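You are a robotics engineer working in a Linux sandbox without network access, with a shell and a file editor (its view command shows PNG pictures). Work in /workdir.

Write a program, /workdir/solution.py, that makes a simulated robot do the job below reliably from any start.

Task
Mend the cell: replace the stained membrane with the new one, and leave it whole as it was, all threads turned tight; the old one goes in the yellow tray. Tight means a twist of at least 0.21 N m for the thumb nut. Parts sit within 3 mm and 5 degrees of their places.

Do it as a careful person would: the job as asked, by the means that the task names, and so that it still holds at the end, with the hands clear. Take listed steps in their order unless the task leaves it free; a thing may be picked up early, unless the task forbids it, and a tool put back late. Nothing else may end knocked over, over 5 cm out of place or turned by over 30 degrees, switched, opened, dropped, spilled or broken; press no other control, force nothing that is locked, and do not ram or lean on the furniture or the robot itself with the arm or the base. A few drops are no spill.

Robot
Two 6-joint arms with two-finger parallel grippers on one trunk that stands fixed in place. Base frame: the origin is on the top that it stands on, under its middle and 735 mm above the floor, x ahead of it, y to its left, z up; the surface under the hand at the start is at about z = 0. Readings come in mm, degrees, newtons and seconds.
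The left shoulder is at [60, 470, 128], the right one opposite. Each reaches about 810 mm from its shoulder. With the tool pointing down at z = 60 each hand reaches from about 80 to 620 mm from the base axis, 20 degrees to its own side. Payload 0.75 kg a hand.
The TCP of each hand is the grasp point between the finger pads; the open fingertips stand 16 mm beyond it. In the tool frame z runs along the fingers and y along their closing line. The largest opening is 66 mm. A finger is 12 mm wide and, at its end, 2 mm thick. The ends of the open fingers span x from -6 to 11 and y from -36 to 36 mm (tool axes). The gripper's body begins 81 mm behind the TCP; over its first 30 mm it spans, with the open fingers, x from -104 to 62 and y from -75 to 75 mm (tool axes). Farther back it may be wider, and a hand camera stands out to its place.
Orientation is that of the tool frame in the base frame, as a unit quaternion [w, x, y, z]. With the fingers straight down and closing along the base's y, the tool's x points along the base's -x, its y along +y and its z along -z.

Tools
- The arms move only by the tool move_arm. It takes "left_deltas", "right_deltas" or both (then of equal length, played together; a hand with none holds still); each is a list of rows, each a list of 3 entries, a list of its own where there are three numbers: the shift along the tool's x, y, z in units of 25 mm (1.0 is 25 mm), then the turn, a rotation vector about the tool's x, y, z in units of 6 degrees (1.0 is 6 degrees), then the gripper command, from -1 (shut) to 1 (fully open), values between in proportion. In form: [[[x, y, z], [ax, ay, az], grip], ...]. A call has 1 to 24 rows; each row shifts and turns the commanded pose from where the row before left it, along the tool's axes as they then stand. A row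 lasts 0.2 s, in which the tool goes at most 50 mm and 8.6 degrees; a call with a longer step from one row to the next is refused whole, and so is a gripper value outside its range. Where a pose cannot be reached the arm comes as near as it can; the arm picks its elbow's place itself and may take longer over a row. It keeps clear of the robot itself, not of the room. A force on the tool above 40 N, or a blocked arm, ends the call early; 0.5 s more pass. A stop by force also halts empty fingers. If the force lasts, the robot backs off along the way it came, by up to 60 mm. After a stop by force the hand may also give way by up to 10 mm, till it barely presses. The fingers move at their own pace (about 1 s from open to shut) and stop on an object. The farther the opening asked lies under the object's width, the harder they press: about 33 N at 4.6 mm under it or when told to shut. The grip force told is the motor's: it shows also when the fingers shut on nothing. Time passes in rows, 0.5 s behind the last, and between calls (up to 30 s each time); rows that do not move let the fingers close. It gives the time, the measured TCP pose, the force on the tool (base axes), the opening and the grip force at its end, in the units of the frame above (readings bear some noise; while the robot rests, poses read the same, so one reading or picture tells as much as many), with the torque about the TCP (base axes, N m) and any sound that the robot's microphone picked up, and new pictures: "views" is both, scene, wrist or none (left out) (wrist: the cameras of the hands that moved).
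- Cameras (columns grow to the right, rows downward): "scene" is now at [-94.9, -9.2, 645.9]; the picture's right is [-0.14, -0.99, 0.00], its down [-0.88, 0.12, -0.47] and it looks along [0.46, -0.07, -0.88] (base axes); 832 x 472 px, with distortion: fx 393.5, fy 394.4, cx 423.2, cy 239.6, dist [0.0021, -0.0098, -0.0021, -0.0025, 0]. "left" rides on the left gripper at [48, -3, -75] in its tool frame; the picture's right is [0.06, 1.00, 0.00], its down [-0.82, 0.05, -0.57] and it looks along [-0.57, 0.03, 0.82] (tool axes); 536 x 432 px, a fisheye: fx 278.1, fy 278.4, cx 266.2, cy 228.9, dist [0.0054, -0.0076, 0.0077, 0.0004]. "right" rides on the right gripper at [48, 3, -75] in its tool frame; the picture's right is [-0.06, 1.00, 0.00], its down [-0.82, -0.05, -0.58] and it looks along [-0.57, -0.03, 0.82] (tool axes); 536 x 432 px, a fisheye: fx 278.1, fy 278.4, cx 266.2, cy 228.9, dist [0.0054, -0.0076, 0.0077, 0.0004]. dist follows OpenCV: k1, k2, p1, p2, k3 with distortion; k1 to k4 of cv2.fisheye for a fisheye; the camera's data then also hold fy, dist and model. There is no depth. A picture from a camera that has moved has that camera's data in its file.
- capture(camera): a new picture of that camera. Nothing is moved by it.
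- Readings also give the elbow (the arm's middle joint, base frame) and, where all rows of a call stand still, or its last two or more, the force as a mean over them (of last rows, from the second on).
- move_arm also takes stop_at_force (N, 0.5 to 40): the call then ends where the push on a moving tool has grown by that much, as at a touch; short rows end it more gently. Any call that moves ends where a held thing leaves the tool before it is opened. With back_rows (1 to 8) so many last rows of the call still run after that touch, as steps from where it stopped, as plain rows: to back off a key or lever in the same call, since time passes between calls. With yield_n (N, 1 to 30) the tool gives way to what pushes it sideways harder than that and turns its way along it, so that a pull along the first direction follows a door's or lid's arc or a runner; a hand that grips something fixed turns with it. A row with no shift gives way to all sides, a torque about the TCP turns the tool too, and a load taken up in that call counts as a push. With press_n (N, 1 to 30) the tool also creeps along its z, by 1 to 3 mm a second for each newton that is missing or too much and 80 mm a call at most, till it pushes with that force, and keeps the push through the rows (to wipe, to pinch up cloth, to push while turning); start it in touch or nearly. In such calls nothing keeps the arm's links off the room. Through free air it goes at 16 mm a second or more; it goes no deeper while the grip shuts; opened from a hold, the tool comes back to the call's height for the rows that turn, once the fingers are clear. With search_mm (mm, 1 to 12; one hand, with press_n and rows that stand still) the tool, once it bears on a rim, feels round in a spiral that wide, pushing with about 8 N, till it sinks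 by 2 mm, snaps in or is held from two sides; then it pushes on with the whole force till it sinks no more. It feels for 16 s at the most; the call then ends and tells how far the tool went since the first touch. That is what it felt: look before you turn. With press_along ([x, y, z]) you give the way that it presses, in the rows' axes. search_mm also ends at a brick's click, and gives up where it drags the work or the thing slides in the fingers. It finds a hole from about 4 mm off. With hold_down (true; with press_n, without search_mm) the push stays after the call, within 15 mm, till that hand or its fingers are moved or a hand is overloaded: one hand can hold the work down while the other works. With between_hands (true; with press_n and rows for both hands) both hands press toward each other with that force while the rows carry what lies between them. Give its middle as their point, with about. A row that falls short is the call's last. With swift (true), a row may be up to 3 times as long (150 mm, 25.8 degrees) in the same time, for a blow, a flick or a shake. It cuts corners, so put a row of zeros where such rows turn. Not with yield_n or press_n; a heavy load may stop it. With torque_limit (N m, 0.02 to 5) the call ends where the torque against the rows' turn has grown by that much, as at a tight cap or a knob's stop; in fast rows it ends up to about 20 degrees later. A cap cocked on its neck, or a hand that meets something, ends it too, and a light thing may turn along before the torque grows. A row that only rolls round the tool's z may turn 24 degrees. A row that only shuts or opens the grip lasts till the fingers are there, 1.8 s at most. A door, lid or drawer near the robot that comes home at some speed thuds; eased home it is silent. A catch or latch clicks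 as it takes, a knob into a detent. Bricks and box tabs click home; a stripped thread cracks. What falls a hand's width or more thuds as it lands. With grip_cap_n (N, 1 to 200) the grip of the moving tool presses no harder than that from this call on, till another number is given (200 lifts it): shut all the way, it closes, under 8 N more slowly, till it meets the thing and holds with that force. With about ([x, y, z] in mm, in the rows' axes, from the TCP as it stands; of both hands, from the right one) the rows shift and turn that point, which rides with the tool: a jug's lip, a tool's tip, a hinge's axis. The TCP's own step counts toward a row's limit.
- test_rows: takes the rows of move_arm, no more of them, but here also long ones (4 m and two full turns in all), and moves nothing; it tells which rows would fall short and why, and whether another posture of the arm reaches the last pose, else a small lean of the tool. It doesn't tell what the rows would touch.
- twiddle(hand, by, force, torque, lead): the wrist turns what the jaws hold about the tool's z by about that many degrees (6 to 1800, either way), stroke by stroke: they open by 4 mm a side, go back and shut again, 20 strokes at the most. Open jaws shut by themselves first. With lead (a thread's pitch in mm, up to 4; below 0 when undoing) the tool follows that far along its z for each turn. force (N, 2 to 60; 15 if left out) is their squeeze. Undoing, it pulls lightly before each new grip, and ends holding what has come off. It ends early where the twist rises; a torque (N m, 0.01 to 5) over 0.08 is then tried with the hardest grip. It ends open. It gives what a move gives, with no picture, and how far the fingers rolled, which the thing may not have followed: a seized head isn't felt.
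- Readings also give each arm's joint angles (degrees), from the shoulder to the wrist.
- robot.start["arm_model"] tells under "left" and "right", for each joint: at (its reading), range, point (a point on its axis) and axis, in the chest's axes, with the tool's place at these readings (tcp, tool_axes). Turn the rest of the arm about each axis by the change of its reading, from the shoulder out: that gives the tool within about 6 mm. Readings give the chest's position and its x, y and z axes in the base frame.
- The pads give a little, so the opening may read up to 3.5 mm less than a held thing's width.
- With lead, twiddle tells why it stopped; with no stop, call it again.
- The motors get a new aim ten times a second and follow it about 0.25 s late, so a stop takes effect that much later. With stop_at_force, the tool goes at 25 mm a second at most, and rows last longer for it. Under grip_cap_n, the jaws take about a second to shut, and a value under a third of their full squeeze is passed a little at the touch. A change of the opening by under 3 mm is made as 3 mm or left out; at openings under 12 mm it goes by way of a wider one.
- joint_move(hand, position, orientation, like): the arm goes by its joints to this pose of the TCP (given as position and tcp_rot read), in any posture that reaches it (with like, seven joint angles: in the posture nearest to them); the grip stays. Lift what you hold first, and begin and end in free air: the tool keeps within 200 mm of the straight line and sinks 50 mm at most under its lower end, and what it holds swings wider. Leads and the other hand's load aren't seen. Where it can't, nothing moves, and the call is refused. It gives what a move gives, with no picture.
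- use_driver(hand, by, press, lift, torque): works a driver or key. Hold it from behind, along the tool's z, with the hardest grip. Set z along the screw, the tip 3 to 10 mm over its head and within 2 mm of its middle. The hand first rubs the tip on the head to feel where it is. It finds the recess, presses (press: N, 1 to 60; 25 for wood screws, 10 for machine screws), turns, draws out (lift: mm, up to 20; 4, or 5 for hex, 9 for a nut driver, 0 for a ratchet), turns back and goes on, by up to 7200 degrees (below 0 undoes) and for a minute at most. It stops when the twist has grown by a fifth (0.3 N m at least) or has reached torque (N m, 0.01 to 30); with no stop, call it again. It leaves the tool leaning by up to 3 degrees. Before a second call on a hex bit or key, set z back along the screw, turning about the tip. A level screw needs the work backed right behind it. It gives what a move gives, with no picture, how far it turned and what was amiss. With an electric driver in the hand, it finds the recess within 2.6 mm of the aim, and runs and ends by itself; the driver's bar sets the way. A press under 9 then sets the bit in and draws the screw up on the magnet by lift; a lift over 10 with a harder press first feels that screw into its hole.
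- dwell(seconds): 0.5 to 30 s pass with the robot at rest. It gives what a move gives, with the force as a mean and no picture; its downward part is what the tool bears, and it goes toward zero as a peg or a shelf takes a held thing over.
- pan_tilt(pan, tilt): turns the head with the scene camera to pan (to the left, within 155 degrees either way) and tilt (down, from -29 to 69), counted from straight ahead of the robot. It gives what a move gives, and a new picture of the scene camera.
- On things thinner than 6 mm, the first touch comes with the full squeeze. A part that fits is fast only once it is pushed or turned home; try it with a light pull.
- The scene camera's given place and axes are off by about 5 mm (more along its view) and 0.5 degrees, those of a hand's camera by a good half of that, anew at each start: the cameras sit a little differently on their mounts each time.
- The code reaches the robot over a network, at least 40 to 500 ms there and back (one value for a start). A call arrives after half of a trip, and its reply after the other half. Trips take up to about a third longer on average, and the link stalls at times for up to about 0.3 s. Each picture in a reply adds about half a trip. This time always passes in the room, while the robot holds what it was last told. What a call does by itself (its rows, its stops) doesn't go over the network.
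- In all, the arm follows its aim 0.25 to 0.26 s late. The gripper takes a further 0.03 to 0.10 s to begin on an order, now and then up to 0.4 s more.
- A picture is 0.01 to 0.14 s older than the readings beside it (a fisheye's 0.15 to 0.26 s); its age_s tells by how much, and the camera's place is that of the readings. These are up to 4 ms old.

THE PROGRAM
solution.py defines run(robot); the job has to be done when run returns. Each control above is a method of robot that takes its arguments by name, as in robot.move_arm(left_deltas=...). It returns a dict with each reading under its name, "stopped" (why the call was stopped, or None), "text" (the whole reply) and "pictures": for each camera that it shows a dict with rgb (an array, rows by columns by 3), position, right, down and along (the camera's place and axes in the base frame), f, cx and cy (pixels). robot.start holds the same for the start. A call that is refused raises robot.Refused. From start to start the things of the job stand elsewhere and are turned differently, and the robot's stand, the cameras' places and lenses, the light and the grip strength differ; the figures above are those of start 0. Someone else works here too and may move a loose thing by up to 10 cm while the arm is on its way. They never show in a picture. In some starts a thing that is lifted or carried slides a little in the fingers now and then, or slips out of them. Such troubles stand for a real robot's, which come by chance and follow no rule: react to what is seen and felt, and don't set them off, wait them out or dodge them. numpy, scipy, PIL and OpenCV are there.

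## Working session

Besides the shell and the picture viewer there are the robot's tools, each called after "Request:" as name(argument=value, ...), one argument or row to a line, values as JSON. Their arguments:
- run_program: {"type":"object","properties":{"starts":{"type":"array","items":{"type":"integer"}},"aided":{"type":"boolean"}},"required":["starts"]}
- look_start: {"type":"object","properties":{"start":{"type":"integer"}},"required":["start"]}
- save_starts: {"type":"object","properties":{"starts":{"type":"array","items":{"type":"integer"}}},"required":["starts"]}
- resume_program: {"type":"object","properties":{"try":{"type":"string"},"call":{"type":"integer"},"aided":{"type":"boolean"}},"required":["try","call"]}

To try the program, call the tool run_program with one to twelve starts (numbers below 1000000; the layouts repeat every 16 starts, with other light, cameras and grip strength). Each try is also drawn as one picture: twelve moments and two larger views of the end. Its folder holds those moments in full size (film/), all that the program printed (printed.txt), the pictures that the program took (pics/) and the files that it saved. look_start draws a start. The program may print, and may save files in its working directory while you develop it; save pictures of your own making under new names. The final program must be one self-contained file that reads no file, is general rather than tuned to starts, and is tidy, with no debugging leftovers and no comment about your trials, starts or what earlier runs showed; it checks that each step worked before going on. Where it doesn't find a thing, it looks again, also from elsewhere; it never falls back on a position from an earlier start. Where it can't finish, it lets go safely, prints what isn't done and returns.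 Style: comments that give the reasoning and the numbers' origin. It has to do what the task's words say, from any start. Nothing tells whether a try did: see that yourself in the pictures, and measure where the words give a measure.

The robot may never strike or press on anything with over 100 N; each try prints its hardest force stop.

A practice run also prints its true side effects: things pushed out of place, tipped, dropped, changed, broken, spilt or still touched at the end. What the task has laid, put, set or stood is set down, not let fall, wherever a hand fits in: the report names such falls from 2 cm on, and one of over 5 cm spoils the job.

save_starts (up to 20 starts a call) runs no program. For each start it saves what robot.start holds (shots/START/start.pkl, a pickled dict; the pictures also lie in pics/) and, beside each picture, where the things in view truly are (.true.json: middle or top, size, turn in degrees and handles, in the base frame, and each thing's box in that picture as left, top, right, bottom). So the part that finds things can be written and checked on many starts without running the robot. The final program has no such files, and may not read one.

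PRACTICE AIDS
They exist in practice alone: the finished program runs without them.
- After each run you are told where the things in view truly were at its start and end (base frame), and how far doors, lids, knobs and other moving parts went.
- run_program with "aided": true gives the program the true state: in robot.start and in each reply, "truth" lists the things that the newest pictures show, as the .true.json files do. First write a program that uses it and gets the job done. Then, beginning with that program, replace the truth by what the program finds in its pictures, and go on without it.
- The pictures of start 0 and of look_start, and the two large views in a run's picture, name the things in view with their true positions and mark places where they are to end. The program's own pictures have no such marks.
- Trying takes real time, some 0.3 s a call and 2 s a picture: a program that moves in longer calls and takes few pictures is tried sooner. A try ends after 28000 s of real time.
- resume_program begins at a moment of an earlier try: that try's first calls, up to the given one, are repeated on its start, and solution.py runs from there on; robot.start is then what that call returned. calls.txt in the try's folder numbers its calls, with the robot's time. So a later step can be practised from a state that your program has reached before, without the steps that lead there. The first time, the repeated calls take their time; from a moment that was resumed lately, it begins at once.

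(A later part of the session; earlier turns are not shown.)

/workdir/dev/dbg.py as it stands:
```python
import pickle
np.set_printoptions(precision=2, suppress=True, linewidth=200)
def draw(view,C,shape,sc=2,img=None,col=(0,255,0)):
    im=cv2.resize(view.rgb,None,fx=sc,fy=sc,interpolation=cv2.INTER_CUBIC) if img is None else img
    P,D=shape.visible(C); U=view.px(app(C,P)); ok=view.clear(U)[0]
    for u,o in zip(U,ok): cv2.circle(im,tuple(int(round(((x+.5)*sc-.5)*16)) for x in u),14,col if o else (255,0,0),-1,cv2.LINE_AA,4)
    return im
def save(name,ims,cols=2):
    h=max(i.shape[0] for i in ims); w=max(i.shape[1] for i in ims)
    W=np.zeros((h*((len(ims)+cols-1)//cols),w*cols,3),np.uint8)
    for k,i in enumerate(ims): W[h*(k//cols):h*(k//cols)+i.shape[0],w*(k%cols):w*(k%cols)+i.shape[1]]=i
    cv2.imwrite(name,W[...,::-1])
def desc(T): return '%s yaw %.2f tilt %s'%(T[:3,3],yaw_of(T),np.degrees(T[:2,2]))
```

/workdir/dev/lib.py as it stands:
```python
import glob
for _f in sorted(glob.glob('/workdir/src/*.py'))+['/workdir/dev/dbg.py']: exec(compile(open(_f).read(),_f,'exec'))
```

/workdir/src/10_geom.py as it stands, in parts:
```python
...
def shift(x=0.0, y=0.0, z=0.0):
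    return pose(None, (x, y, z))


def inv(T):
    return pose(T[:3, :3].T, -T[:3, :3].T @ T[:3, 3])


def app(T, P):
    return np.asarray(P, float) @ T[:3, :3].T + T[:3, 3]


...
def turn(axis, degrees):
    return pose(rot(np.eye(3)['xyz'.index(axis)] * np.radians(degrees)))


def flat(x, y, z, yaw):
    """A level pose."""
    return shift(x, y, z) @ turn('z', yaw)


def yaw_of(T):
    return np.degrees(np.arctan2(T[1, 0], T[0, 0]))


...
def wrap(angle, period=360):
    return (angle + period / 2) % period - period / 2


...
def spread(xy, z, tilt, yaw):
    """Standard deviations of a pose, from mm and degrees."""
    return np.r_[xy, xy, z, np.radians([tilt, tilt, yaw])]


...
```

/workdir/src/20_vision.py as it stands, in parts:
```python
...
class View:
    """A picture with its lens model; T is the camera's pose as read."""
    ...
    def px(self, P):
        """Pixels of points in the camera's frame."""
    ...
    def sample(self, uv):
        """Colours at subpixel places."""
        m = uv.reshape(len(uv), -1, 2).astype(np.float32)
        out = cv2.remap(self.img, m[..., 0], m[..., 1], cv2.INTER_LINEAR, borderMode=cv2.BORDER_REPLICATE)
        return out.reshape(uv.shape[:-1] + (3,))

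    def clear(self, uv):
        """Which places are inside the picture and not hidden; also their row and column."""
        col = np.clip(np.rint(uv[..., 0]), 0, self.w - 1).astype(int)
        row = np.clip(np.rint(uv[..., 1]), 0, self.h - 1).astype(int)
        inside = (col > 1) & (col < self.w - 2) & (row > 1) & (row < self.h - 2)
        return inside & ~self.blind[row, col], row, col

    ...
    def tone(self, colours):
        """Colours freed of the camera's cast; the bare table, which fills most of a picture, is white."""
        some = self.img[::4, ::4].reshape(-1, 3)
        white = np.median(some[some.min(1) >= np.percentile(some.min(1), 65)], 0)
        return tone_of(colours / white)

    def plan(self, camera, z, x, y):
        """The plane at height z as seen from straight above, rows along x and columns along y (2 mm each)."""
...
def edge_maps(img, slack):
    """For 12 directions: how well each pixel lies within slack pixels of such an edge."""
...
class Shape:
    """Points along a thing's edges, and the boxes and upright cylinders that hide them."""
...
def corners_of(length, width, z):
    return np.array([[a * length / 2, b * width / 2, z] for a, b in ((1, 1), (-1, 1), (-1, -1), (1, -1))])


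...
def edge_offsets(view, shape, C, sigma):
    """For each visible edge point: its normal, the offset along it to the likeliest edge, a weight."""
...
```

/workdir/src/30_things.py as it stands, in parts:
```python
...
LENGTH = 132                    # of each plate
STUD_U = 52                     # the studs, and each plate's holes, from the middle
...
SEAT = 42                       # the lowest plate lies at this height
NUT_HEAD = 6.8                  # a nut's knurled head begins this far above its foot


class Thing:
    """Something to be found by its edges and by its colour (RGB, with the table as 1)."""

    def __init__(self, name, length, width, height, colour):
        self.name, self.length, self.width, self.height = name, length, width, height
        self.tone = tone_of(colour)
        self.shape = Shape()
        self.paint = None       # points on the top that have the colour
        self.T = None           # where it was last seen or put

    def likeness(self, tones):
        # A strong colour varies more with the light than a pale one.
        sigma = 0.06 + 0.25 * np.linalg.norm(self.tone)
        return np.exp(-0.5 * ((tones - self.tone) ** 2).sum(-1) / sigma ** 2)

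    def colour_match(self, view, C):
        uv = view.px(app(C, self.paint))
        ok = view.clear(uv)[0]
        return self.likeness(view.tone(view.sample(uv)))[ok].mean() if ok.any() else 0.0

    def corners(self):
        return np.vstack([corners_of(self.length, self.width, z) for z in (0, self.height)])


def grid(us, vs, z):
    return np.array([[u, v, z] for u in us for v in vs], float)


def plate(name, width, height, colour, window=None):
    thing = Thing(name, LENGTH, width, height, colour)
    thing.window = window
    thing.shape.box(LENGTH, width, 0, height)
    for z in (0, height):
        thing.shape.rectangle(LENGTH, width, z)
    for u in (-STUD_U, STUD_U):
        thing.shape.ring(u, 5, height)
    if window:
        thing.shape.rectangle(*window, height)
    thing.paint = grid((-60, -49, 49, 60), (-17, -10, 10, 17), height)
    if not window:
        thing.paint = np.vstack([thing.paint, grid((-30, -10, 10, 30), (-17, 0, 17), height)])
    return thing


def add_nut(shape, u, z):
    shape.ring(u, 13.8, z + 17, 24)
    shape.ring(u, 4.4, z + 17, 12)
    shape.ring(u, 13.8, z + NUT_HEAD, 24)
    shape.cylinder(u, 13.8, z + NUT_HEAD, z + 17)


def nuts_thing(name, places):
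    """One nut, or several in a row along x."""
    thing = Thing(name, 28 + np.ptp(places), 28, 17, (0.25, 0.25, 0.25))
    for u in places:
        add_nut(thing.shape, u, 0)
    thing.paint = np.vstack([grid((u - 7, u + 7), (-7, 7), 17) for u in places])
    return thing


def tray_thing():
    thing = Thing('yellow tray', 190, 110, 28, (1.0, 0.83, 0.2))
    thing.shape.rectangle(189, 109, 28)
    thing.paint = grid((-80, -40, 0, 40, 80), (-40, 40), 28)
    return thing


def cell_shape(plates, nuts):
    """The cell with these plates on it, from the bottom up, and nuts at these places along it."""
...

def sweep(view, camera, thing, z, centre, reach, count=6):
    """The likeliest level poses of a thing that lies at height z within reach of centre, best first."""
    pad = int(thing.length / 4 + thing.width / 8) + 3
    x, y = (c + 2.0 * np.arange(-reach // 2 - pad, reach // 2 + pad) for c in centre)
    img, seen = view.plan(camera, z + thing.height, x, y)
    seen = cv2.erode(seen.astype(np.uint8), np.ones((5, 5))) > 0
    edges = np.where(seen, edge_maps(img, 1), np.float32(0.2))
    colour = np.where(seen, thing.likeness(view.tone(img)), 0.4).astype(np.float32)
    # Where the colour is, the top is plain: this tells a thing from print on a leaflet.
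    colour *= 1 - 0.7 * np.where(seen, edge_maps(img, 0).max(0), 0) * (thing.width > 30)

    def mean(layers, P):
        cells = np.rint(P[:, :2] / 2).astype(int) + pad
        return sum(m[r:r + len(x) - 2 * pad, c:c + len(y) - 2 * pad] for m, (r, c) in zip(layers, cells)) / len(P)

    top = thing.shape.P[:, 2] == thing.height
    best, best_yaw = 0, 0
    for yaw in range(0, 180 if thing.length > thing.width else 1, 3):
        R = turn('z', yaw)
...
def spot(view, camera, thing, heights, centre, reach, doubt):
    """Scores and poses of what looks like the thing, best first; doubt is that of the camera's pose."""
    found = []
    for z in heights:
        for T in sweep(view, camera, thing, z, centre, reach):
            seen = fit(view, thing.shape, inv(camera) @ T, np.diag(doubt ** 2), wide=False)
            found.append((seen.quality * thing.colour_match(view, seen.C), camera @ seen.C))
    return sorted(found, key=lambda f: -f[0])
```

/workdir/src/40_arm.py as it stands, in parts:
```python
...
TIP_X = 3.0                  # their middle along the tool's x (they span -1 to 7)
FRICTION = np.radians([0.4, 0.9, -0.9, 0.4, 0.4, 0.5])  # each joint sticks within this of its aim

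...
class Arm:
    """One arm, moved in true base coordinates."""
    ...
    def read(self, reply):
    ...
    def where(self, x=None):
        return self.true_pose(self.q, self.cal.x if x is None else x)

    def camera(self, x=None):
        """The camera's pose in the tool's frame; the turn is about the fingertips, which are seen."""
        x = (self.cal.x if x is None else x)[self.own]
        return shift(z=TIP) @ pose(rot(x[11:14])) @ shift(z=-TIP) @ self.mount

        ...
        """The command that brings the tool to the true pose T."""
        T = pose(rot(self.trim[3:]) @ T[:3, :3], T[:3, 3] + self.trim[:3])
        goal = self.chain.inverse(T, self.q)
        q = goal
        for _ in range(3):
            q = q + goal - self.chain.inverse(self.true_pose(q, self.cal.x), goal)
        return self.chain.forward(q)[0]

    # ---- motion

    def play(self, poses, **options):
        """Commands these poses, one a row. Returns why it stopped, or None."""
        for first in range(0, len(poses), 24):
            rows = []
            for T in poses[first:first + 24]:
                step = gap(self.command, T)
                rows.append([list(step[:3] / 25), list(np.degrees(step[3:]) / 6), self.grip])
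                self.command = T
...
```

View /workdir/pics/m.png

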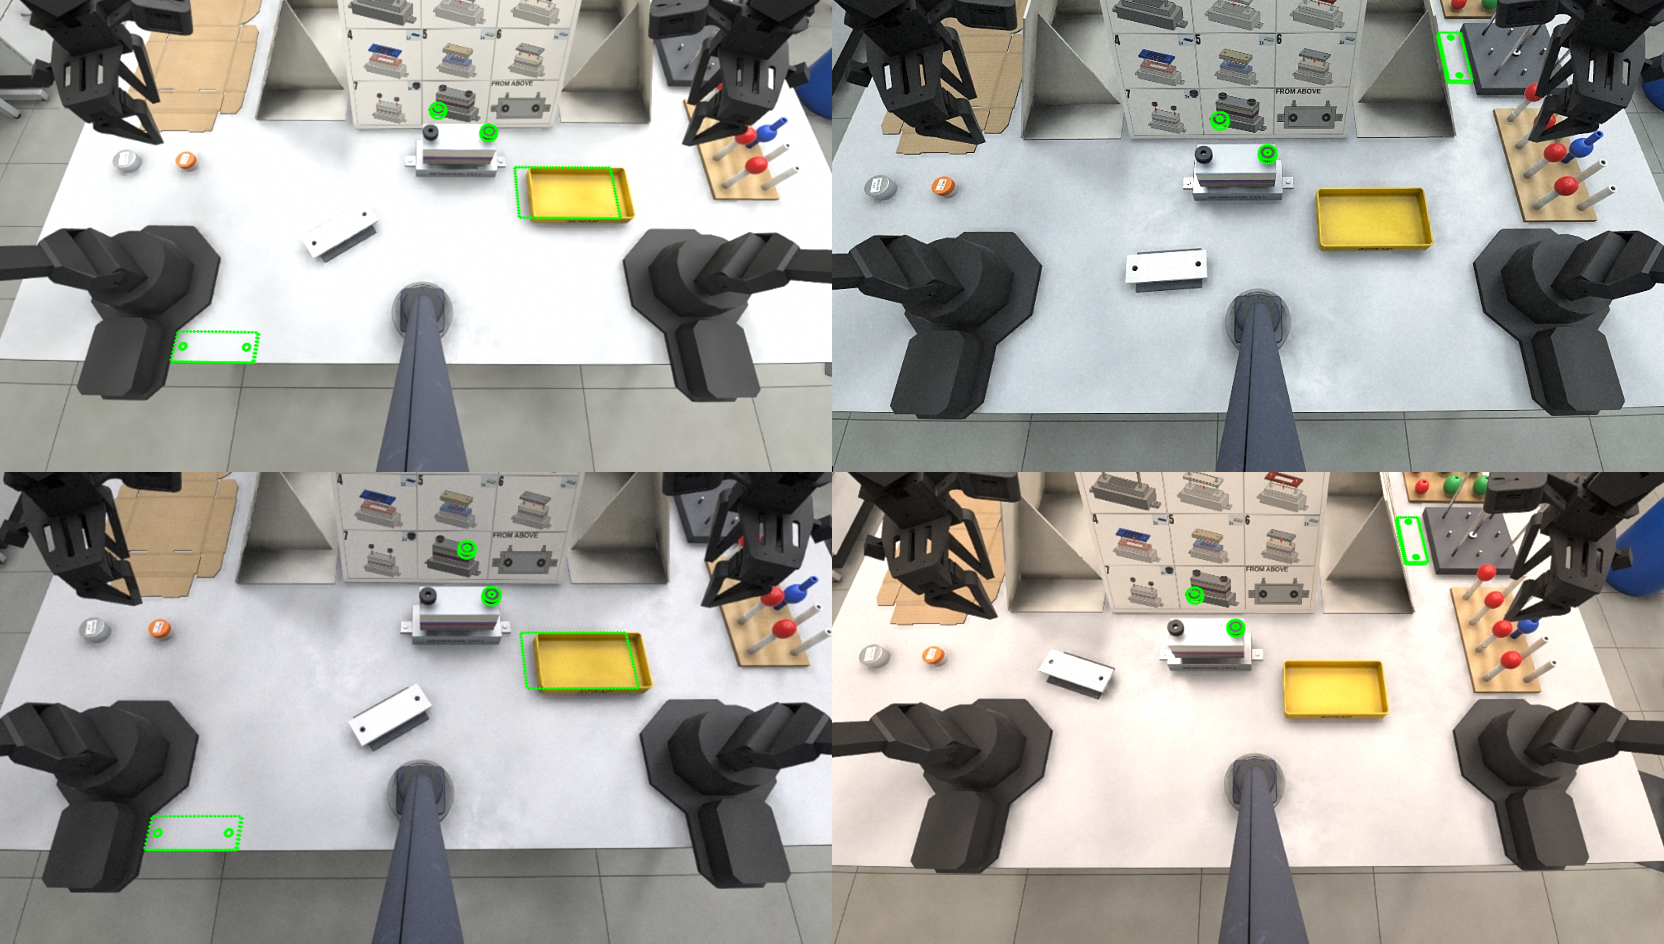

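```bash
cd /workdir; python3 - <<'E'
s=open('src/30_things.py').read()
s=s.replace("""        self.paint = None       # points on the top that have the colour
""","""        self.paint = None       # points on the top that have the colour
        self.marks = []         # (u, radius) of the rings on the top that no chance match has
""")
s=s.replace("""    def colour_match(self, view, C):
        uv = view.px(app(C, self.paint))
        ok = view.clear(uv)[0]
        return self.likeness(view.tone(view.sample(uv)))[ok].mean() if ok.any() else 0.0
""","""    def match(self, view, C):
        \"\"\"From 0 to 1: whether the picture has the thing's colour and marks where C puts them.\"\"\"
        uv = view.px(app(C, self.paint))
        ok = view.clear(uv)[0]
        if not ok.any():
            return 0.0
        evidence = [1.0]
        for u, radius in self.marks:
            ring = Shape()
            ring.ring(u, radius, self.height)
            weight = edge_offsets(view, ring, C, 1.0)[3]
            evidence.append(weight.mean() if len(weight) > 4 else 0.5)
        return self.likeness(view.tone(view.sample(uv)))[ok].mean() * np.sqrt(min(evidence))
""")
s=s.replace("""    thing.window = window
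""","""    thing.window, thing.marks = window, [(-STUD_U, 5), (STUD_U, 5)]
""")
a=s.index('def nuts_thing'); b=s.index('def tray_thing')
s=s[:a]+'''def nut(name):
    thing = Thing(name, 28, 28, 17, BLACK)
    add_nut(thing.shape, 0, 0)
    thing.paint, thing.marks = grid((-7, 7), (-7, 7), 17), [(0, 13.8)]
    return thing


'''+s[b:]
s=s.replace("def tray_thing():","def tray():")
s=s.replace("def sweep(",'''def whole_cell(plates):
    """The cell as it stands at first; its two black nuts give it away."""
    thing = Thing('cell', 205, 69, SEAT + sum(p.height for p in plates) + 17, BLACK)
    thing.shape = cell_shape(plates, (-STUD_U, STUD_U))
    thing.paint = grid((-STUD_U - 7, -STUD_U + 7, STUD_U - 7, STUD_U + 7), (-7, 7), thing.height)
    thing.marks = [(-STUD_U, 13.8), (STUD_U, 13.8)]
    return thing


def sweep(''')
s=s.replace("""

class Thing:""","""BLACK = (0.25, 0.25, 0.25)


class Thing:""",1).replace("its foot\n\nBLACK","its foot\nBLACK").replace("its footBLACK","its foot\nBLACK")
s=s.replace("thing.colour_match(view, seen.C)","thing.match(view, seen.C)")
s=s.replace("""    # Where the colour is, the top is plain: this tells a thing from print on a leaflet.
    colour *= 1 - 0.7 * np.where(seen, edge_maps(img, 0).max(0), 0) * (thing.width > 30)
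""","")
open('src/30_things.py','w').write(s)
E
cat > dev/t15.py <<'E'
exec(open('dev/lib.py').read())
import time
fs=sorted(glob.glob('runs/00[89]_start*/log.pkl'),key=lambda f:int(f.split('start')[1].split('/')[0])%16)
PL=[plate('old',48,6,(.93,.83,.63),(88,40)),plate('seal',50,6,(1,.39,.31),(76,32)),plate('spacer',52,7,(.27,.48,.94),(76,32)),plate('cover',54,16,(.95,.92,.8)),plate('clamp',56,8,(.85,.86,.87))]
things=[(whole_cell(PL),(0,)),(tray(),(0,)),(plate('new membrane',48,6,(1.05,1.05,1.05)),(18,))]
things[1][0].name='yellow tray inside'; things[0][0].name='clamp plate'
ims=[]
for f in fs:
    log=pickle.load(open(f,'rb')); v=View(log[1]['pic']); tr={t['name']:t for t in log[1]['truth']}
    out=f[9:-8]; im=None
    for th,hs in things:
        t0=time.time(); r=spot(v,v.T,th,hs,(200,0),420,spread(2,1,.5,2)); t=tr[th.name]; c=t.get('centre',t.get('top'))[:2]
        err=[np.linalg.norm(T[:2,3]-c) for s,T in r]
        bad,Tb=([(s,T) for (s,T),e in zip(r,err) if e>25]+[(0,None)])[0]
        if Tb is not None: im=draw(v,inv(v.T)@Tb,th.shape,1,im)
        out+=' | %.2f (%.2f) d %s yaw %.1f'%(r[0][0],bad,(r[0][1][:2,3]-c).round(0),wrap(yaw_of(r[0][1])-t['yaw'],180))
    print(out); ims.append(im)
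save('pics/m.png',ims[:4],2)
E
python3 dev/t15.py; head -14 src/30_things.py
```

```text
start16 | 0.56 (0.31) d [ 7. -0.] yaw -0.5 | 0.71 (0.39) d [ 3. -0.] yaw -0.5 | 0.43 (0.06) d [5. 4.] yaw -0.4
start17 | 0.64 (0.34) d [-1. -3.] yaw 0.1 | 0.72 (0.00) d [-1. -3.] yaw 0.2 | 0.59 (0.15) d [-1. -3.] yaw 0.2
start18 | 0.58 (0.27) d [4. 6.] yaw 0.1 | 0.68 (0.39) d [2. 9.] yaw 0.4 | 0.61 (0.04) d [2. 5.] yaw 0.8
start19 | 0.56 (0.26) d [8. 3.] yaw 0.3 | 0.62 (0.00) d [6. 3.] yaw -0.1 | 0.42 (0.06) d [8. 8.] yaw -0.3
start20 | 0.61 (0.28) d [12.  1.] yaw 0.4 | 0.70 (0.00) d [11. -1.] yaw 0.2 | 0.67 (0.14) d [9. 2.] yaw -0.2
start37 | 0.61 (0.22) d [ 1. -8.] yaw -0.4 | 0.75 (0.00) d [-2. -9.] yaw -0.3 | 0.77 (0.06) d [-0. -6.] yaw -0.8
start22 | 0.48 (0.22) d [-3. -1.] yaw -0.0 | 0.69 (0.42) d [-4.  2.] yaw 0.5 | 0.62 (0.13) d [-4. -3.] yaw -0.1
start23 | 0.55 (0.30) d [-4. -3.] yaw 0.1 | 0.62 (0.00) d [-4. -2.] yaw 0.3 | 0.52 (0.15) d [-4. -3.] yaw 0.1
start24 | 0.61 (0.28) d [ 4. 11.] yaw -0.6 | 0.69 (0.43) d [ 1. 12.] yaw -0.2 | 0.66 (0.10) d [ 5. 15.] yaw -0.2
start25 | 0.53 (0.22) d [-7. -1.] yaw -0.9 | 0.54 (0.47) d [-6. -1.] yaw -1.2 | 0.61 (0.15) d [-5. -3.] yaw -1.2
start26 | 0.58 (0.31) d [13.  3.] yaw 0.3 | 0.72 (0.41) d [13. -0.] yaw 0.3 | 0.58 (0.00) d [8. 3.] yaw 0.8
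start27 | 0.52 (0.23) d [ 8. -0.] yaw -0.1 | 0.52 (0.00) d [6. 1.] yaw 0.3 | 0.54 (0.12) d [ 8. -1.] yaw -0.7
start28 | 0.58 (0.22) d [8. 1.] yaw 0.0 | 0.67 (0.00) d [7. 0.] yaw -0.3 | 0.69 (0.06) d [7. 3.] yaw -0.7
start29 | 0.54 (0.25) d [4. 8.] yaw -0.6 | 0.69 (0.39) d [-0. 10.] yaw -0.4 | 0.40 (0.08) d [ 6. 12.] yaw -0.6
start30 | 0.56 (0.28) d [8. 2.] yaw -0.1 | 0.65 (0.00) d [ 6. -4.] yaw -0.0 | 0.40 (0.11) d [9. 8.] yaw 0.0
start31 | 0.57 (0.26) d [-8. -2.] yaw 0.6 | 0.60 (0.46) d [-7.  1.] yaw 0.5 | 0.61 (0.12) d [-8. -4.] yaw 0.4
# ---------------------------------------------------------------- the things

# Sizes in mm, as measured in pictures from the hand cameras. A thing's frame lies in the middle of
# its underside, with x along its length.
LENGTH = 132                    # of each plate
STUD_U = 52                     # the studs, and each plate's holes, from the middle
STUD_TOP = 95.5
SEAT = 42                       # the lowest plate lies at this height
NUT_HEAD = 6.8                  # a nut's knurled head begins this far above its foot
BLACK = (0.25, 0.25, 0.25)


class Thing:
    """Something to be found by its edges and by its colour (RGB, with the table as 1)."""
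```

```bash
cd /workdir; cat > src/35_table.py <<'E'
class Table:
    """Where on the table there is room, from a picture of the scene camera."""
    X, Y = np.arange(-40, 470, 2.0), np.arange(-460, 460, 2.0)

    def __init__(self, view, camera, low_things):
        img, seen = view.plan(camera, 0, self.X, self.Y)
        # Bare table is smooth and near white; soft shadows darken it by up to a half.
        busy = ~seen | (edge_maps(img, 0).max(0) > 0.45) | (np.linalg.norm(view.tone(img), axis=-1) > 0.13)
        _, labels, stats, _ = cv2.connectedComponentsWithStats(busy.astype(np.uint8))
        busy &= stats[labels, cv2.CC_STAT_AREA] > 25  # smaller specks are grain
        _, labels, stats, _ = cv2.connectedComponentsWithStats(self.grown(busy, 2) ^ 1, connectivity=4)
        busy = labels != 1 + stats[1:, cv2.CC_STAT_AREA].argmax()
        self.taken, low = busy.astype(np.uint8), np.zeros(busy.shape, np.uint8)
        eye = camera[:3, 3]
        for T, P in low_things:
            P = app(T, P)
            self.paint(self.taken, P)
            self.paint(low, np.vstack([P, eye + (P - eye) * eye[2] / (eye[2] - P[:, 2:])]))
        # Whatever is not a known low thing, or its shadow, may be of any height.
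        self.tall = (busy & (self.grown(low, 14) == 0)).astype(np.uint8)

    @staticmethod
    def grown(mask, mm):
        return cv2.dilate(mask.astype(np.uint8), cv2.getStructuringElement(cv2.MORPH_ELLIPSE, (mm + 1,) * 2))

    def paint(self, mask, P):
        cells = np.rint((P[:, 1::-1] - [self.Y[0], self.X[0]]) / 2).astype(np.int32)
        cv2.fillConvexPoly(mask, cv2.convexHull(cells), 1)

    @staticmethod
    def touches(mask, yaw, back, front, half_width):
        """Where a rectangle, turned by yaw about its origin, would meet the mask."""
        P = app(turn('z', yaw), [[front, half_width, 0], [back, half_width, 0], [back, -half_width, 0], [front, -half_width, 0]])
        size = int(np.abs(P).max() / 2) + 1
        kernel = np.zeros((2 * size + 1,) * 2, np.float32)
        cv2.fillConvexPoly(kernel, np.rint(P[:, 1::-1] / 2 + size).astype(np.int32), 1)
        return cv2.filter2D(mask.astype(np.float32), -1, kernel, borderType=cv2.BORDER_REPLICATE) > 3

    def room(self, thing, arms, yaw, near):
        """The level pose nearest to near at which these arms can put the thing down and take it up."""
        X, Y = np.meshgrid(self.X, self.Y, indexing='ij')
        best, least = None, np.inf
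        for extra in (0, 20, -20, 40, -40):
            cost = np.hypot(X - near[0], Y - near[1]) + 3 * abs(extra)
            # The fingers stand 6 mm off the thing and are 13 mm thick at a tray's height.
            cost += 1e4 * self.touches(self.taken, yaw + extra, -thing.length / 2 - 6, thing.length / 2 + 6, thing.width / 2 + 6)
            cost += 1e4 * self.touches(self.taken, yaw + extra, -20, 20, thing.width / 2 + 24)
            for arm in arms:
                facing = yaw_of(arm.facing(flat(*near, 0, yaw + extra)))
                cost += 1e4 * self.touches(self.tall, facing, -104 - 5, 62 + 15, 75 + 5)  # the gripper's body
                distance = np.hypot(X - arm.shoulder[0], Y - arm.shoulder[1])
                cost += 1e4 * ((distance > REACH) | (distance < 215)) + np.maximum(distance - 480, 0)
            cost += 1e4 * (np.hypot(X, Y) < 150) + 1e4 * (X < 60)  # the arm keeps off the camera's mast
            if cost.min() < min(least, 1e4):
                r, c = np.unravel_index(cost.argmin(), cost.shape)
                best, least = flat(X[r, c], Y[r, c], 0, yaw + extra), cost.min()
        return best


E
python3 - <<'E'
s=open('/workdir/src/40_arm.py').read()
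s=s.replace("""FRICTION = np""","""REACH = 555                  # from the shoulder, with the tool upright and the elbow still well bent
FRICTION = np""",1)
s=s.replace("""    # ---- motion
""","""    def distance(self, T):
        return np.linalg.norm(T[:2, 3] - self.shoulder[:2])

    def facing(self, T):
        \"\"\"T, or T turned half round, whichever has its x (the camera's side) towards the shoulder.\"\"\"
        return T if T[:2, 0] @ (self.shoulder[:2] - T[:2, 3]) >= 0 else T @ turn('z', 180)

    # ---- motion
""",1)
open('/workdir/src/40_arm.py','w').write(s)
E
cat > dev/t16.py <<'E'
exec(open('dev/lib.py').read())
import time
fs=sorted(glob.glob('runs/00[89]_start*/log.pkl'),key=lambda f:int(f.split('start')[1].split('/')[0])%16)
class FA:
    def __init__(s,sg): s.shoulder=np.array([60,470*sg,128.])
    facing=Arm.facing; distance=Arm.distance
L,R=FA(1),FA(-1); ims=[]
for f in fs:
    PL=[plate('old',48,6,(.93,.83,.63),(88,40)),plate('seal',50,6,(1,.39,.31),(76,32)),plate('spacer',52,7,(.27,.48,.94),(76,32)),plate('cover',54,16,(.95,.92,.8)),plate('clamp',56,8,(.85,.86,.87))]
    log=pickle.load(open(f,'rb')); v=View(log[1]['pic'])
    T=tray(); N=plate('new',48,6,(1.05,)*3); C=whole_cell(PL)
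    for th,h in ((T,0),(N,18),(C,0)): th.T=spot(v,v.T,th,(h,),(200,0),420,spread(2,1,.5,2))[0][1]
    low=[(T.T,T.corners()),(N.T,np.vstack([N.corners(),corners_of(110,70,0),corners_of(110,70,-18)]))]
    near=lambda P:min((L,R),key=lambda a:a.distance(P))
    jobs=[(nut('a'),[near(C.T@shift(u))],(C.T@shift(u))[:2,3]) for u in (52,-52)]+[(p,[near(C.T)],C.T[:2,3]) for p in PL[:0:-1]]
    for th,a,b in ((PL[0],C.T,T.T),(N,N.T,C.T)):
        if not any(max(x.distance(a),x.distance(b))<REACH for x in (L,R)): jobs.append((th,[L,R],(a[:2,3]+b[:2,3])/2))
    out=[]; t0=time.time()
    for th,arms,p in jobs:
        tb=Table(v,v.T,low); P=tb.room(th,arms,90,p)
        if P is None: out.append(None); continue
        out.append(tuple(int(a) for a in (*P[:2,3],yaw_of(P))))
        if len(arms)==1: low.append((P,np.vstack([th.corners(),corners_of(24,th.width+30,0)])))
        else: rel=(P,th)
    print(f[9:-8],C.T[:2,3].round(),out,'%.1f'%(time.time()-t0))
    tb=Table(v,v.T,low); im=v.plan(v.T,0,tb.X,tb.Y)[0]; im[tb.taken>0]*=[.6,1,.6]; im[tb.tall>0]*=[1.3,.6,1]
    if len(jobs)>6 and out[-1]: m=np.zeros_like(tb.tall); tb.paint(m,app(rel[0],rel[1].corners())); im[m>0]*=[.5,.5,1]
    im=np.ascontiguousarray(im.clip(0,255).astype(np.uint8)[::-1,::-1]); cv2.putText(im,f[9:-8],(5,18),0,.6,(255,255,255),1); ims.append(im)
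save('pics/m.png',ims,4)
E
python3 dev/t16.py
```

```text
start16 [317. -65.] [(166, -14, 89), (166, -102, 89), (70, -176, 89), None, None, None, None] 1.9
start17 [259.  32.] [(252, 252, 89), (248, -344, 89), (170, 252, 89), (258, 340, 89), None, None] 1.7
start18 [314. -59.] [(156, -46, 89), (156, -94, 89), (68, -170, 89), None, None, None] 1.6
start19 [268.  88.] [(108, 168, 89), (84, 204, 89), None, None, None, None, None] 2.0
start20 [322.  36.] [(164, 88, 89), (164, -2, 89), (102, 168, 89), (320, 256, 89), (302, 438, 109), None, None] 2.2
start37 [261. -23.] [(232, 198, 89), None, None, None, None, None] 1.7
start22 [307.  34.] [(154, 86, 89), (154, -8, 89), (108, 174, 89), (300, 414, 89), None, None, None] 2.4
start23 [256.  32.] [(252, 250, 89), (250, -340, 89), (256, 338, 89), None, None, None] 2.1
start24 [314.  46.] [(160, 98, 89), (160, 8, 89), (314, 266, 89), (116, 186, 89), (314, 406, 89), None, None] 2.6
start25 [303.  34.] [(60, 242, 70), (284, -190, 89), None, None, None, None] 2.2
start26 [323. -62.] [(166, -10, 89), (166, -102, 89), (76, -174, 89), None, None, None, None] 2.4
start27 [268.  35.] [(268, 252, 89), (258, -336, 89), (62, 252, 89), (268, 340, 89), None, None] 2.1
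start28 [318.  86.] [(318, 306, 89), (152, 64, 109), (234, 308, 89), (318, 394, 89), None, None, None] 2.7
start29 [314.  -7.] [(158, 46, 89), (158, -44, 89), (66, -168, 89), (304, -432, 89), None, None] 2.1
start30 [318.  37.] [(162, 88, 89), (162, -2, 89), (120, 176, 89), None, None, None, None] 2.5
start31 [302.  83.] [(288, 302, 89), (138, 60, 109), (186, 278, 89), (290, 390, 89), None, None, None] 3.2
```

View /workdir/pics/m.png

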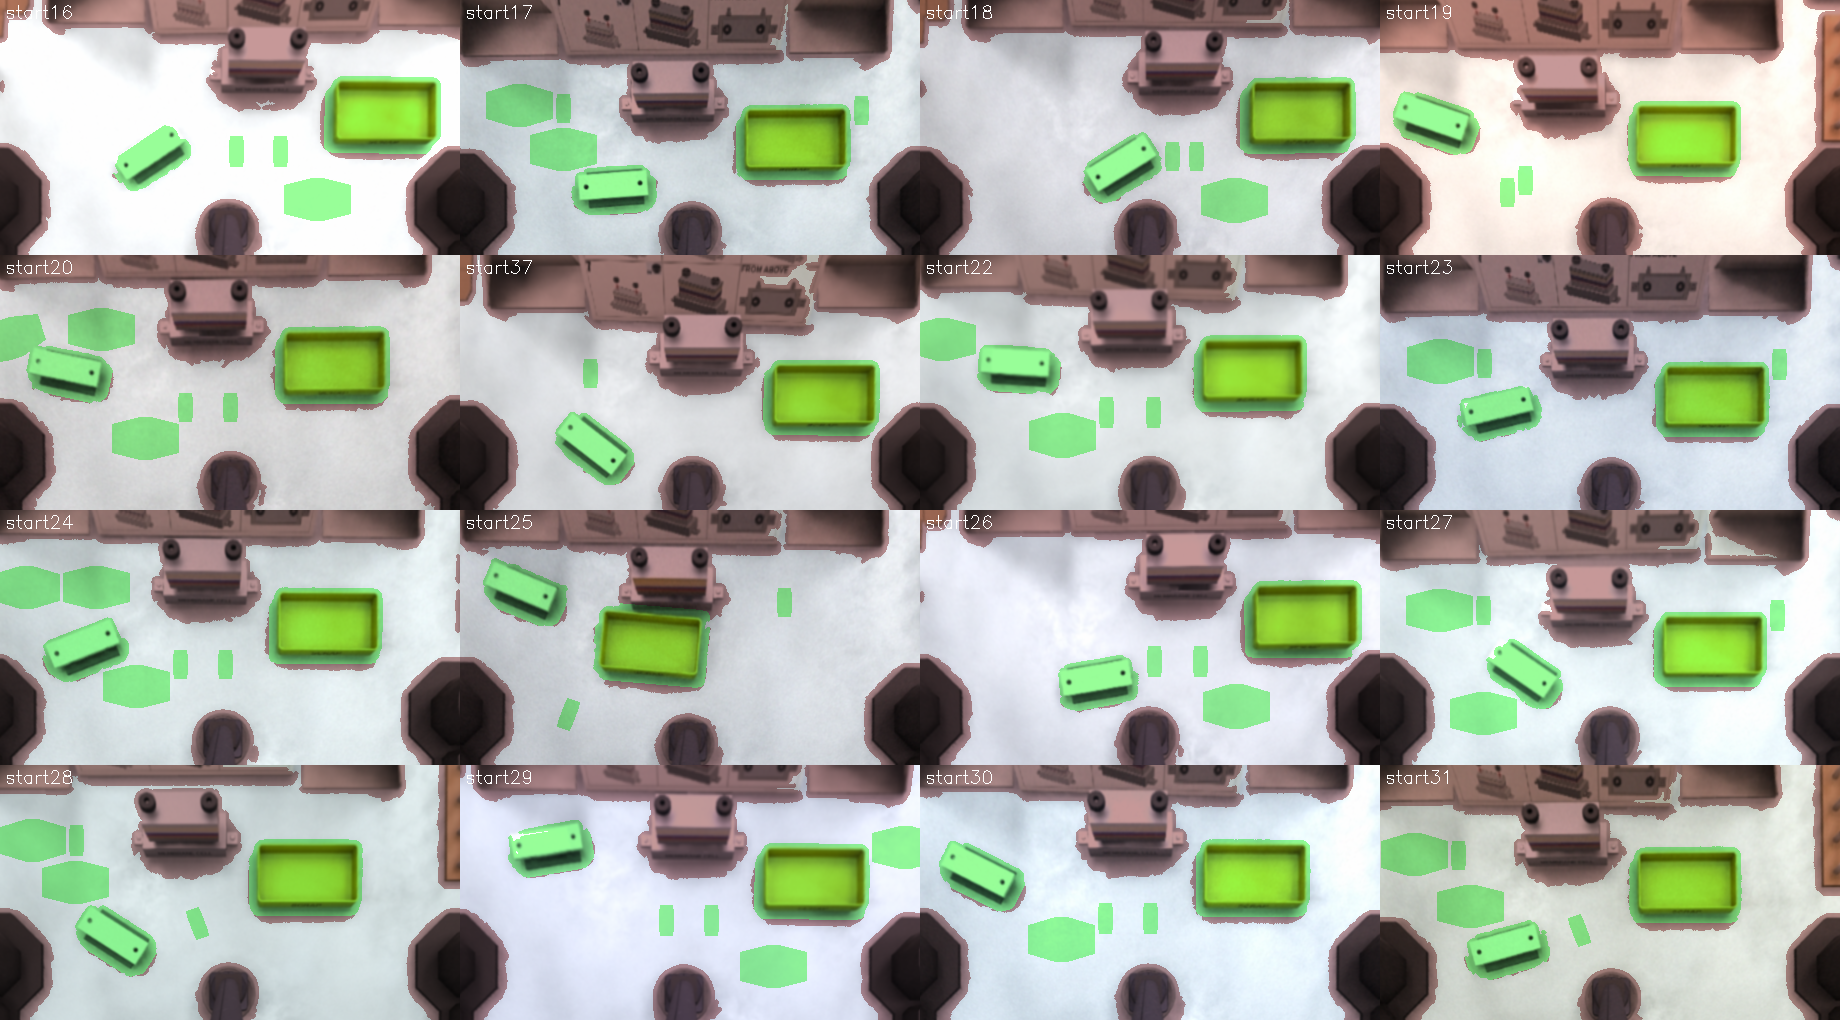

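```bash
cd /workdir; cat > src/35_table.py <<'E'
class Table:
    """Where on the table there is room, from a picture of the scene camera."""
    X, Y = np.arange(-40, 470, 2.0), np.arange(-460, 460, 2.0)

    def __init__(self, view, camera, cell, low_things):
        img, seen = view.plan(camera, 0, self.X, self.Y)
        # Bare table is near white and has no sharp edges; soft shadows darken it by up to a half.
        busy = ~seen | (edge_maps(img, 0).max(0) > 0.7) | (np.linalg.norm(view.tone(img), axis=-1) > 0.15)
        _, labels, stats, _ = cv2.connectedComponentsWithStats(busy.astype(np.uint8))
        busy &= stats[labels, cv2.CC_STAT_AREA] > 25  # smaller specks are grain
        _, labels, stats, _ = cv2.connectedComponentsWithStats(busy.astype(np.uint8) ^ 1, connectivity=4)
        busy = labels != 1 + stats[1:, cv2.CC_STAT_AREA].argmax()
        self.taken, known = np.zeros((2,) + busy.shape, np.uint8)
        eye = camera[:3, 3]
        for P in low_things + [app(cell, block(160, 69, 0, 29)), app(cell, block(206, 24, 0, 6))]:
            self.paint(self.taken, P)
            self.paint(known, np.vstack([P, eye + (P - eye) * eye[2] / (eye[2] - P[:, 2:])]))
        # Whatever is not a known low thing, or its shadow, may be of any height.
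        known = cv2.dilate(known, cv2.getStructuringElement(cv2.MORPH_ELLIPSE, (21, 21)))
        self.tall = cv2.morphologyEx((busy & (known == 0)).astype(np.uint8), cv2.MORPH_OPEN, np.ones((3, 3)))
        self.paint(self.tall, app(cell, block(LENGTH, 56, 0, 0)))
        self.taken |= self.tall

    def paint(self, mask, P):
        cells = np.rint((P[:, 1::-1] - [self.Y[0], self.X[0]]) / 2).astype(np.int32)
        cv2.fillConvexPoly(mask, cv2.convexHull(cells), 1)

    @staticmethod
    def touches(mask, P):
        """For each place of the origin: whether the outline P would meet the mask."""
        size = int(np.abs(P).max() / 2) + 1
        kernel = np.zeros((2 * size + 1,) * 2, np.float32)
        cv2.fillConvexPoly(kernel, np.rint(P[:, 1::-1] / 2 + size).astype(np.int32), 1)
        return cv2.filter2D(mask.astype(np.float32), -1, kernel, borderType=cv2.BORDER_REPLICATE) > 3

    def reserve(self, thing, T):
        for length, width in ((thing.length, thing.width), (16, thing.width + 24)):
            self.paint(self.taken, app(T, corners_of(length, width, 0)))

    def room(self, thing, arms, near):
        """The level pose most like near at which these arms can put the thing down and take it up."""
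        X, Y = np.meshgrid(self.X, self.Y, indexing='ij')
        best, least = None, np.inf
        for extra in (0, 20, -20, 40, -40):
            T = near @ turn('z', extra)
            R = turn('z', yaw_of(T))
            cost = np.hypot(X - T[0, 3], Y - T[1, 3]) + 4 * abs(extra)
            bad = self.touches(self.taken, app(R, corners_of(thing.length + 16, thing.width + 16, 0)))
            # The fingers stand 6 mm off the thing and are 13 mm thick at the tray's height.
            bad |= self.touches(self.taken, app(R, corners_of(30, thing.width + 46, 0)))
            bad |= (np.hypot(X, Y) < 115) | (X < 50)  # the arm keeps off the camera's mast
            for arm in arms:
                body = corners_of(104 + 62 + 16, 150 + 10, 0) + [-21 + GRIP_U, 0, 0]  # of the gripper, with some air
                bad |= self.touches(self.tall, app(turn('z', yaw_of(arm.facing(T))), body))
                distance = np.hypot(X - arm.shoulder[0], Y - arm.shoulder[1])
                bad |= (distance > REACH) | (distance < 215)
            cost[bad] = np.inf
            if cost.min() < least:
                r, c = np.unravel_index(cost.argmin(), cost.shape)
                best, least = flat(X[r, c], Y[r, c], 0, yaw_of(T)), cost.min()
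        return best


E
python3 - <<'E'
s=open('/workdir/src/30_things.py').read()
s=s.replace("""    def corners(self):
        return np.vstack([corners_of(self.length, self.width, z) for z in (0, self.height)])
""","""    def corners(self):
        return block(self.length, self.width, 0, self.height)


def block(length, width, z0, z1):
    return np.vstack([corners_of(length, width, z) for z in (z0, z1)])
""")
s=s.replace("BLACK = (0.25","GRIP_U = 3                      # a plate held here has its near hole straight under the camera\nBLACK = (0.25")
open('/workdir/src/30_things.py','w').write(s)
s=open('/workdir/dev/t16.py').read()
a=s.index("    low=[");
s=s[:a]+'''    low=[app(T.T,T.corners()),app(N.T,N.corners()),app(N.T,block(110,70,-18,0))]
    near=lambda P:min((L,R),key=lambda a:a.distance(P))
    jobs=[]; C.T=flat(*C.T[:2,3],0,yaw_of(C.T))
    for th,a,b in ((PL[0],C.T,T.T),(N,N.T,C.T)):
        if not any(max(x.distance(a),x.distance(b))<REACH for x in (L,R)): jobs.append((th,[L,R],C.T))
    nr=len(jobs)
    jobs+=[(p,[near(C.T)],C.T) for p in PL[:0:-1]]+[(nut('a'),[near(C.T@shift(u))],(C.T@shift(u))) for u in (52,-52)]
    out=[]; t0=time.time(); tb=Table(v,v.T,C.T,low); m=np.zeros_like(tb.tall)
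    for k,(th,arms,p) in enumerate(jobs):
        P=tb.room(th,arms,p)
        if P is None: out.append(None); continue
        out.append(tuple(int(a) for a in (*P[:2,3],yaw_of(P)))); tb.reserve(th,P)
        if k<nr: tb.paint(m,app(P,th.corners()))
    print(f[9:-8],C.T[:2,3].round(),nr,out,'%.1f'%(time.time()-t0))
    im=v.plan(v.T,0,tb.X,tb.Y)[0]; im[tb.taken>0]*=[.6,1,.6]; im[tb.tall>0]*=[1.3,.6,1]; im[m>0]*=[.5,.5,1]
    im=np.ascontiguousarray(im.clip(0,255).astype(np.uint8)[::-1,::-1]); cv2.putText(im,f[9:-8],(5,18),0,.6,(255,255,255),1); ims.append(im)
save('pics/m.png',ims,4)
'''
open('/workdir/dev/t16.py','w').write(s)
E
python3 dev/t16.py
```

```text
start16 [317. -65.] 1 [(206, -64, 89), (140, -148, 89), (60, -172, 89), (322, -414, 89), None, (208, 26, 89), (216, -164, 109)] 2.1
start17 [259.  32.] 0 [(148, -2, 90), (252, 210, 90), (162, 228, 90), (260, 352, 90), (84, 238, 90), (84, -170, 90)] 1.9
start18 [314. -59.] 0 [(204, -76, 90), (138, -160, 90), (60, -186, 90), (298, -460, 110), (218, 52, 70), (136, -250, 90)] 1.6
start19 [268.  88.] 1 [(146, 48, 110), (124, 192, 90), None, None, (50, 252, 50), (192, 258, 70), (282, 422, 90)] 2.1
start20 [322.  36.] 1 [(212, 36, 90), (318, 214, 90), (150, 126, 90), (70, 168, 90), (138, 268, 90), (238, 212, 90), (212, -54, 90)] 1.8
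start37 [261. -23.] 0 [(150, -22, 89), (72, -176, 89), None, None, (150, 68, 89), (150, -112, 89)] 1.6
start22 [307.  34.] 1 [(196, 34, 89), (166, 176, 89), (74, 166, 89), (312, 386, 89), None, (196, -56, 89), (146, -84, 89)] 1.8
start23 [256.  32.] 0 [(146, 32, 90), (250, 212, 90), (80, 166, 90), (256, 354, 90), (146, 122, 90), (146, -58, 90)] 1.7
start24 [314.  46.] 1 [(202, 46, 89), (312, 226, 89), (142, 148, 89), (64, 180, 89), (130, -80, 69), (220, 160, 69), (326, -156, 89)] 2.1
start25 [303.  34.] 0 [(210, 248, 89), (92, 168, 89), (136, -78, 129), (274, 444, 69), (302, 212, 89), (298, -144, 89)] 1.9
start26 [323. -62.] 1 [(212, -62, 90), (150, -146, 90), (70, -172, 90), (344, -408, 90), None, (212, 28, 90), (222, -158, 110)] 1.9
start27 [268.  35.] 0 [(158, 26, 89), (262, 214, 89), (50, 178, 89), (268, 356, 89), (196, 250, 89), (158, -64, 89)] 1.5
start28 [318.  86.] 1 [(172, 72, 90), (312, 264, 90), (232, 288, 90), (318, 406, 90), (132, -76, 70), (172, 162, 90), (218, -14, 110)] 1.9
start29 [314.  -7.] 0 [(202, -6, 89), (124, -142, 89), (60, -226, 89), (314, -410, 89), (206, 84, 89), (202, -96, 89)] 1.5
start30 [318.  37.] 1 [(208, 36, 89), (208, 178, 89), (314, 216, 89), (128, 154, 89), (52, 180, 89), (208, -54, 89), (164, -84, 89)] 1.9
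start31 [302.  83.] 1 [(156, 64, 90), (290, 262, 90), (190, 238, 90), (302, 404, 90), None, (192, -26, 90), (128, -62, 70)] 2.1
```

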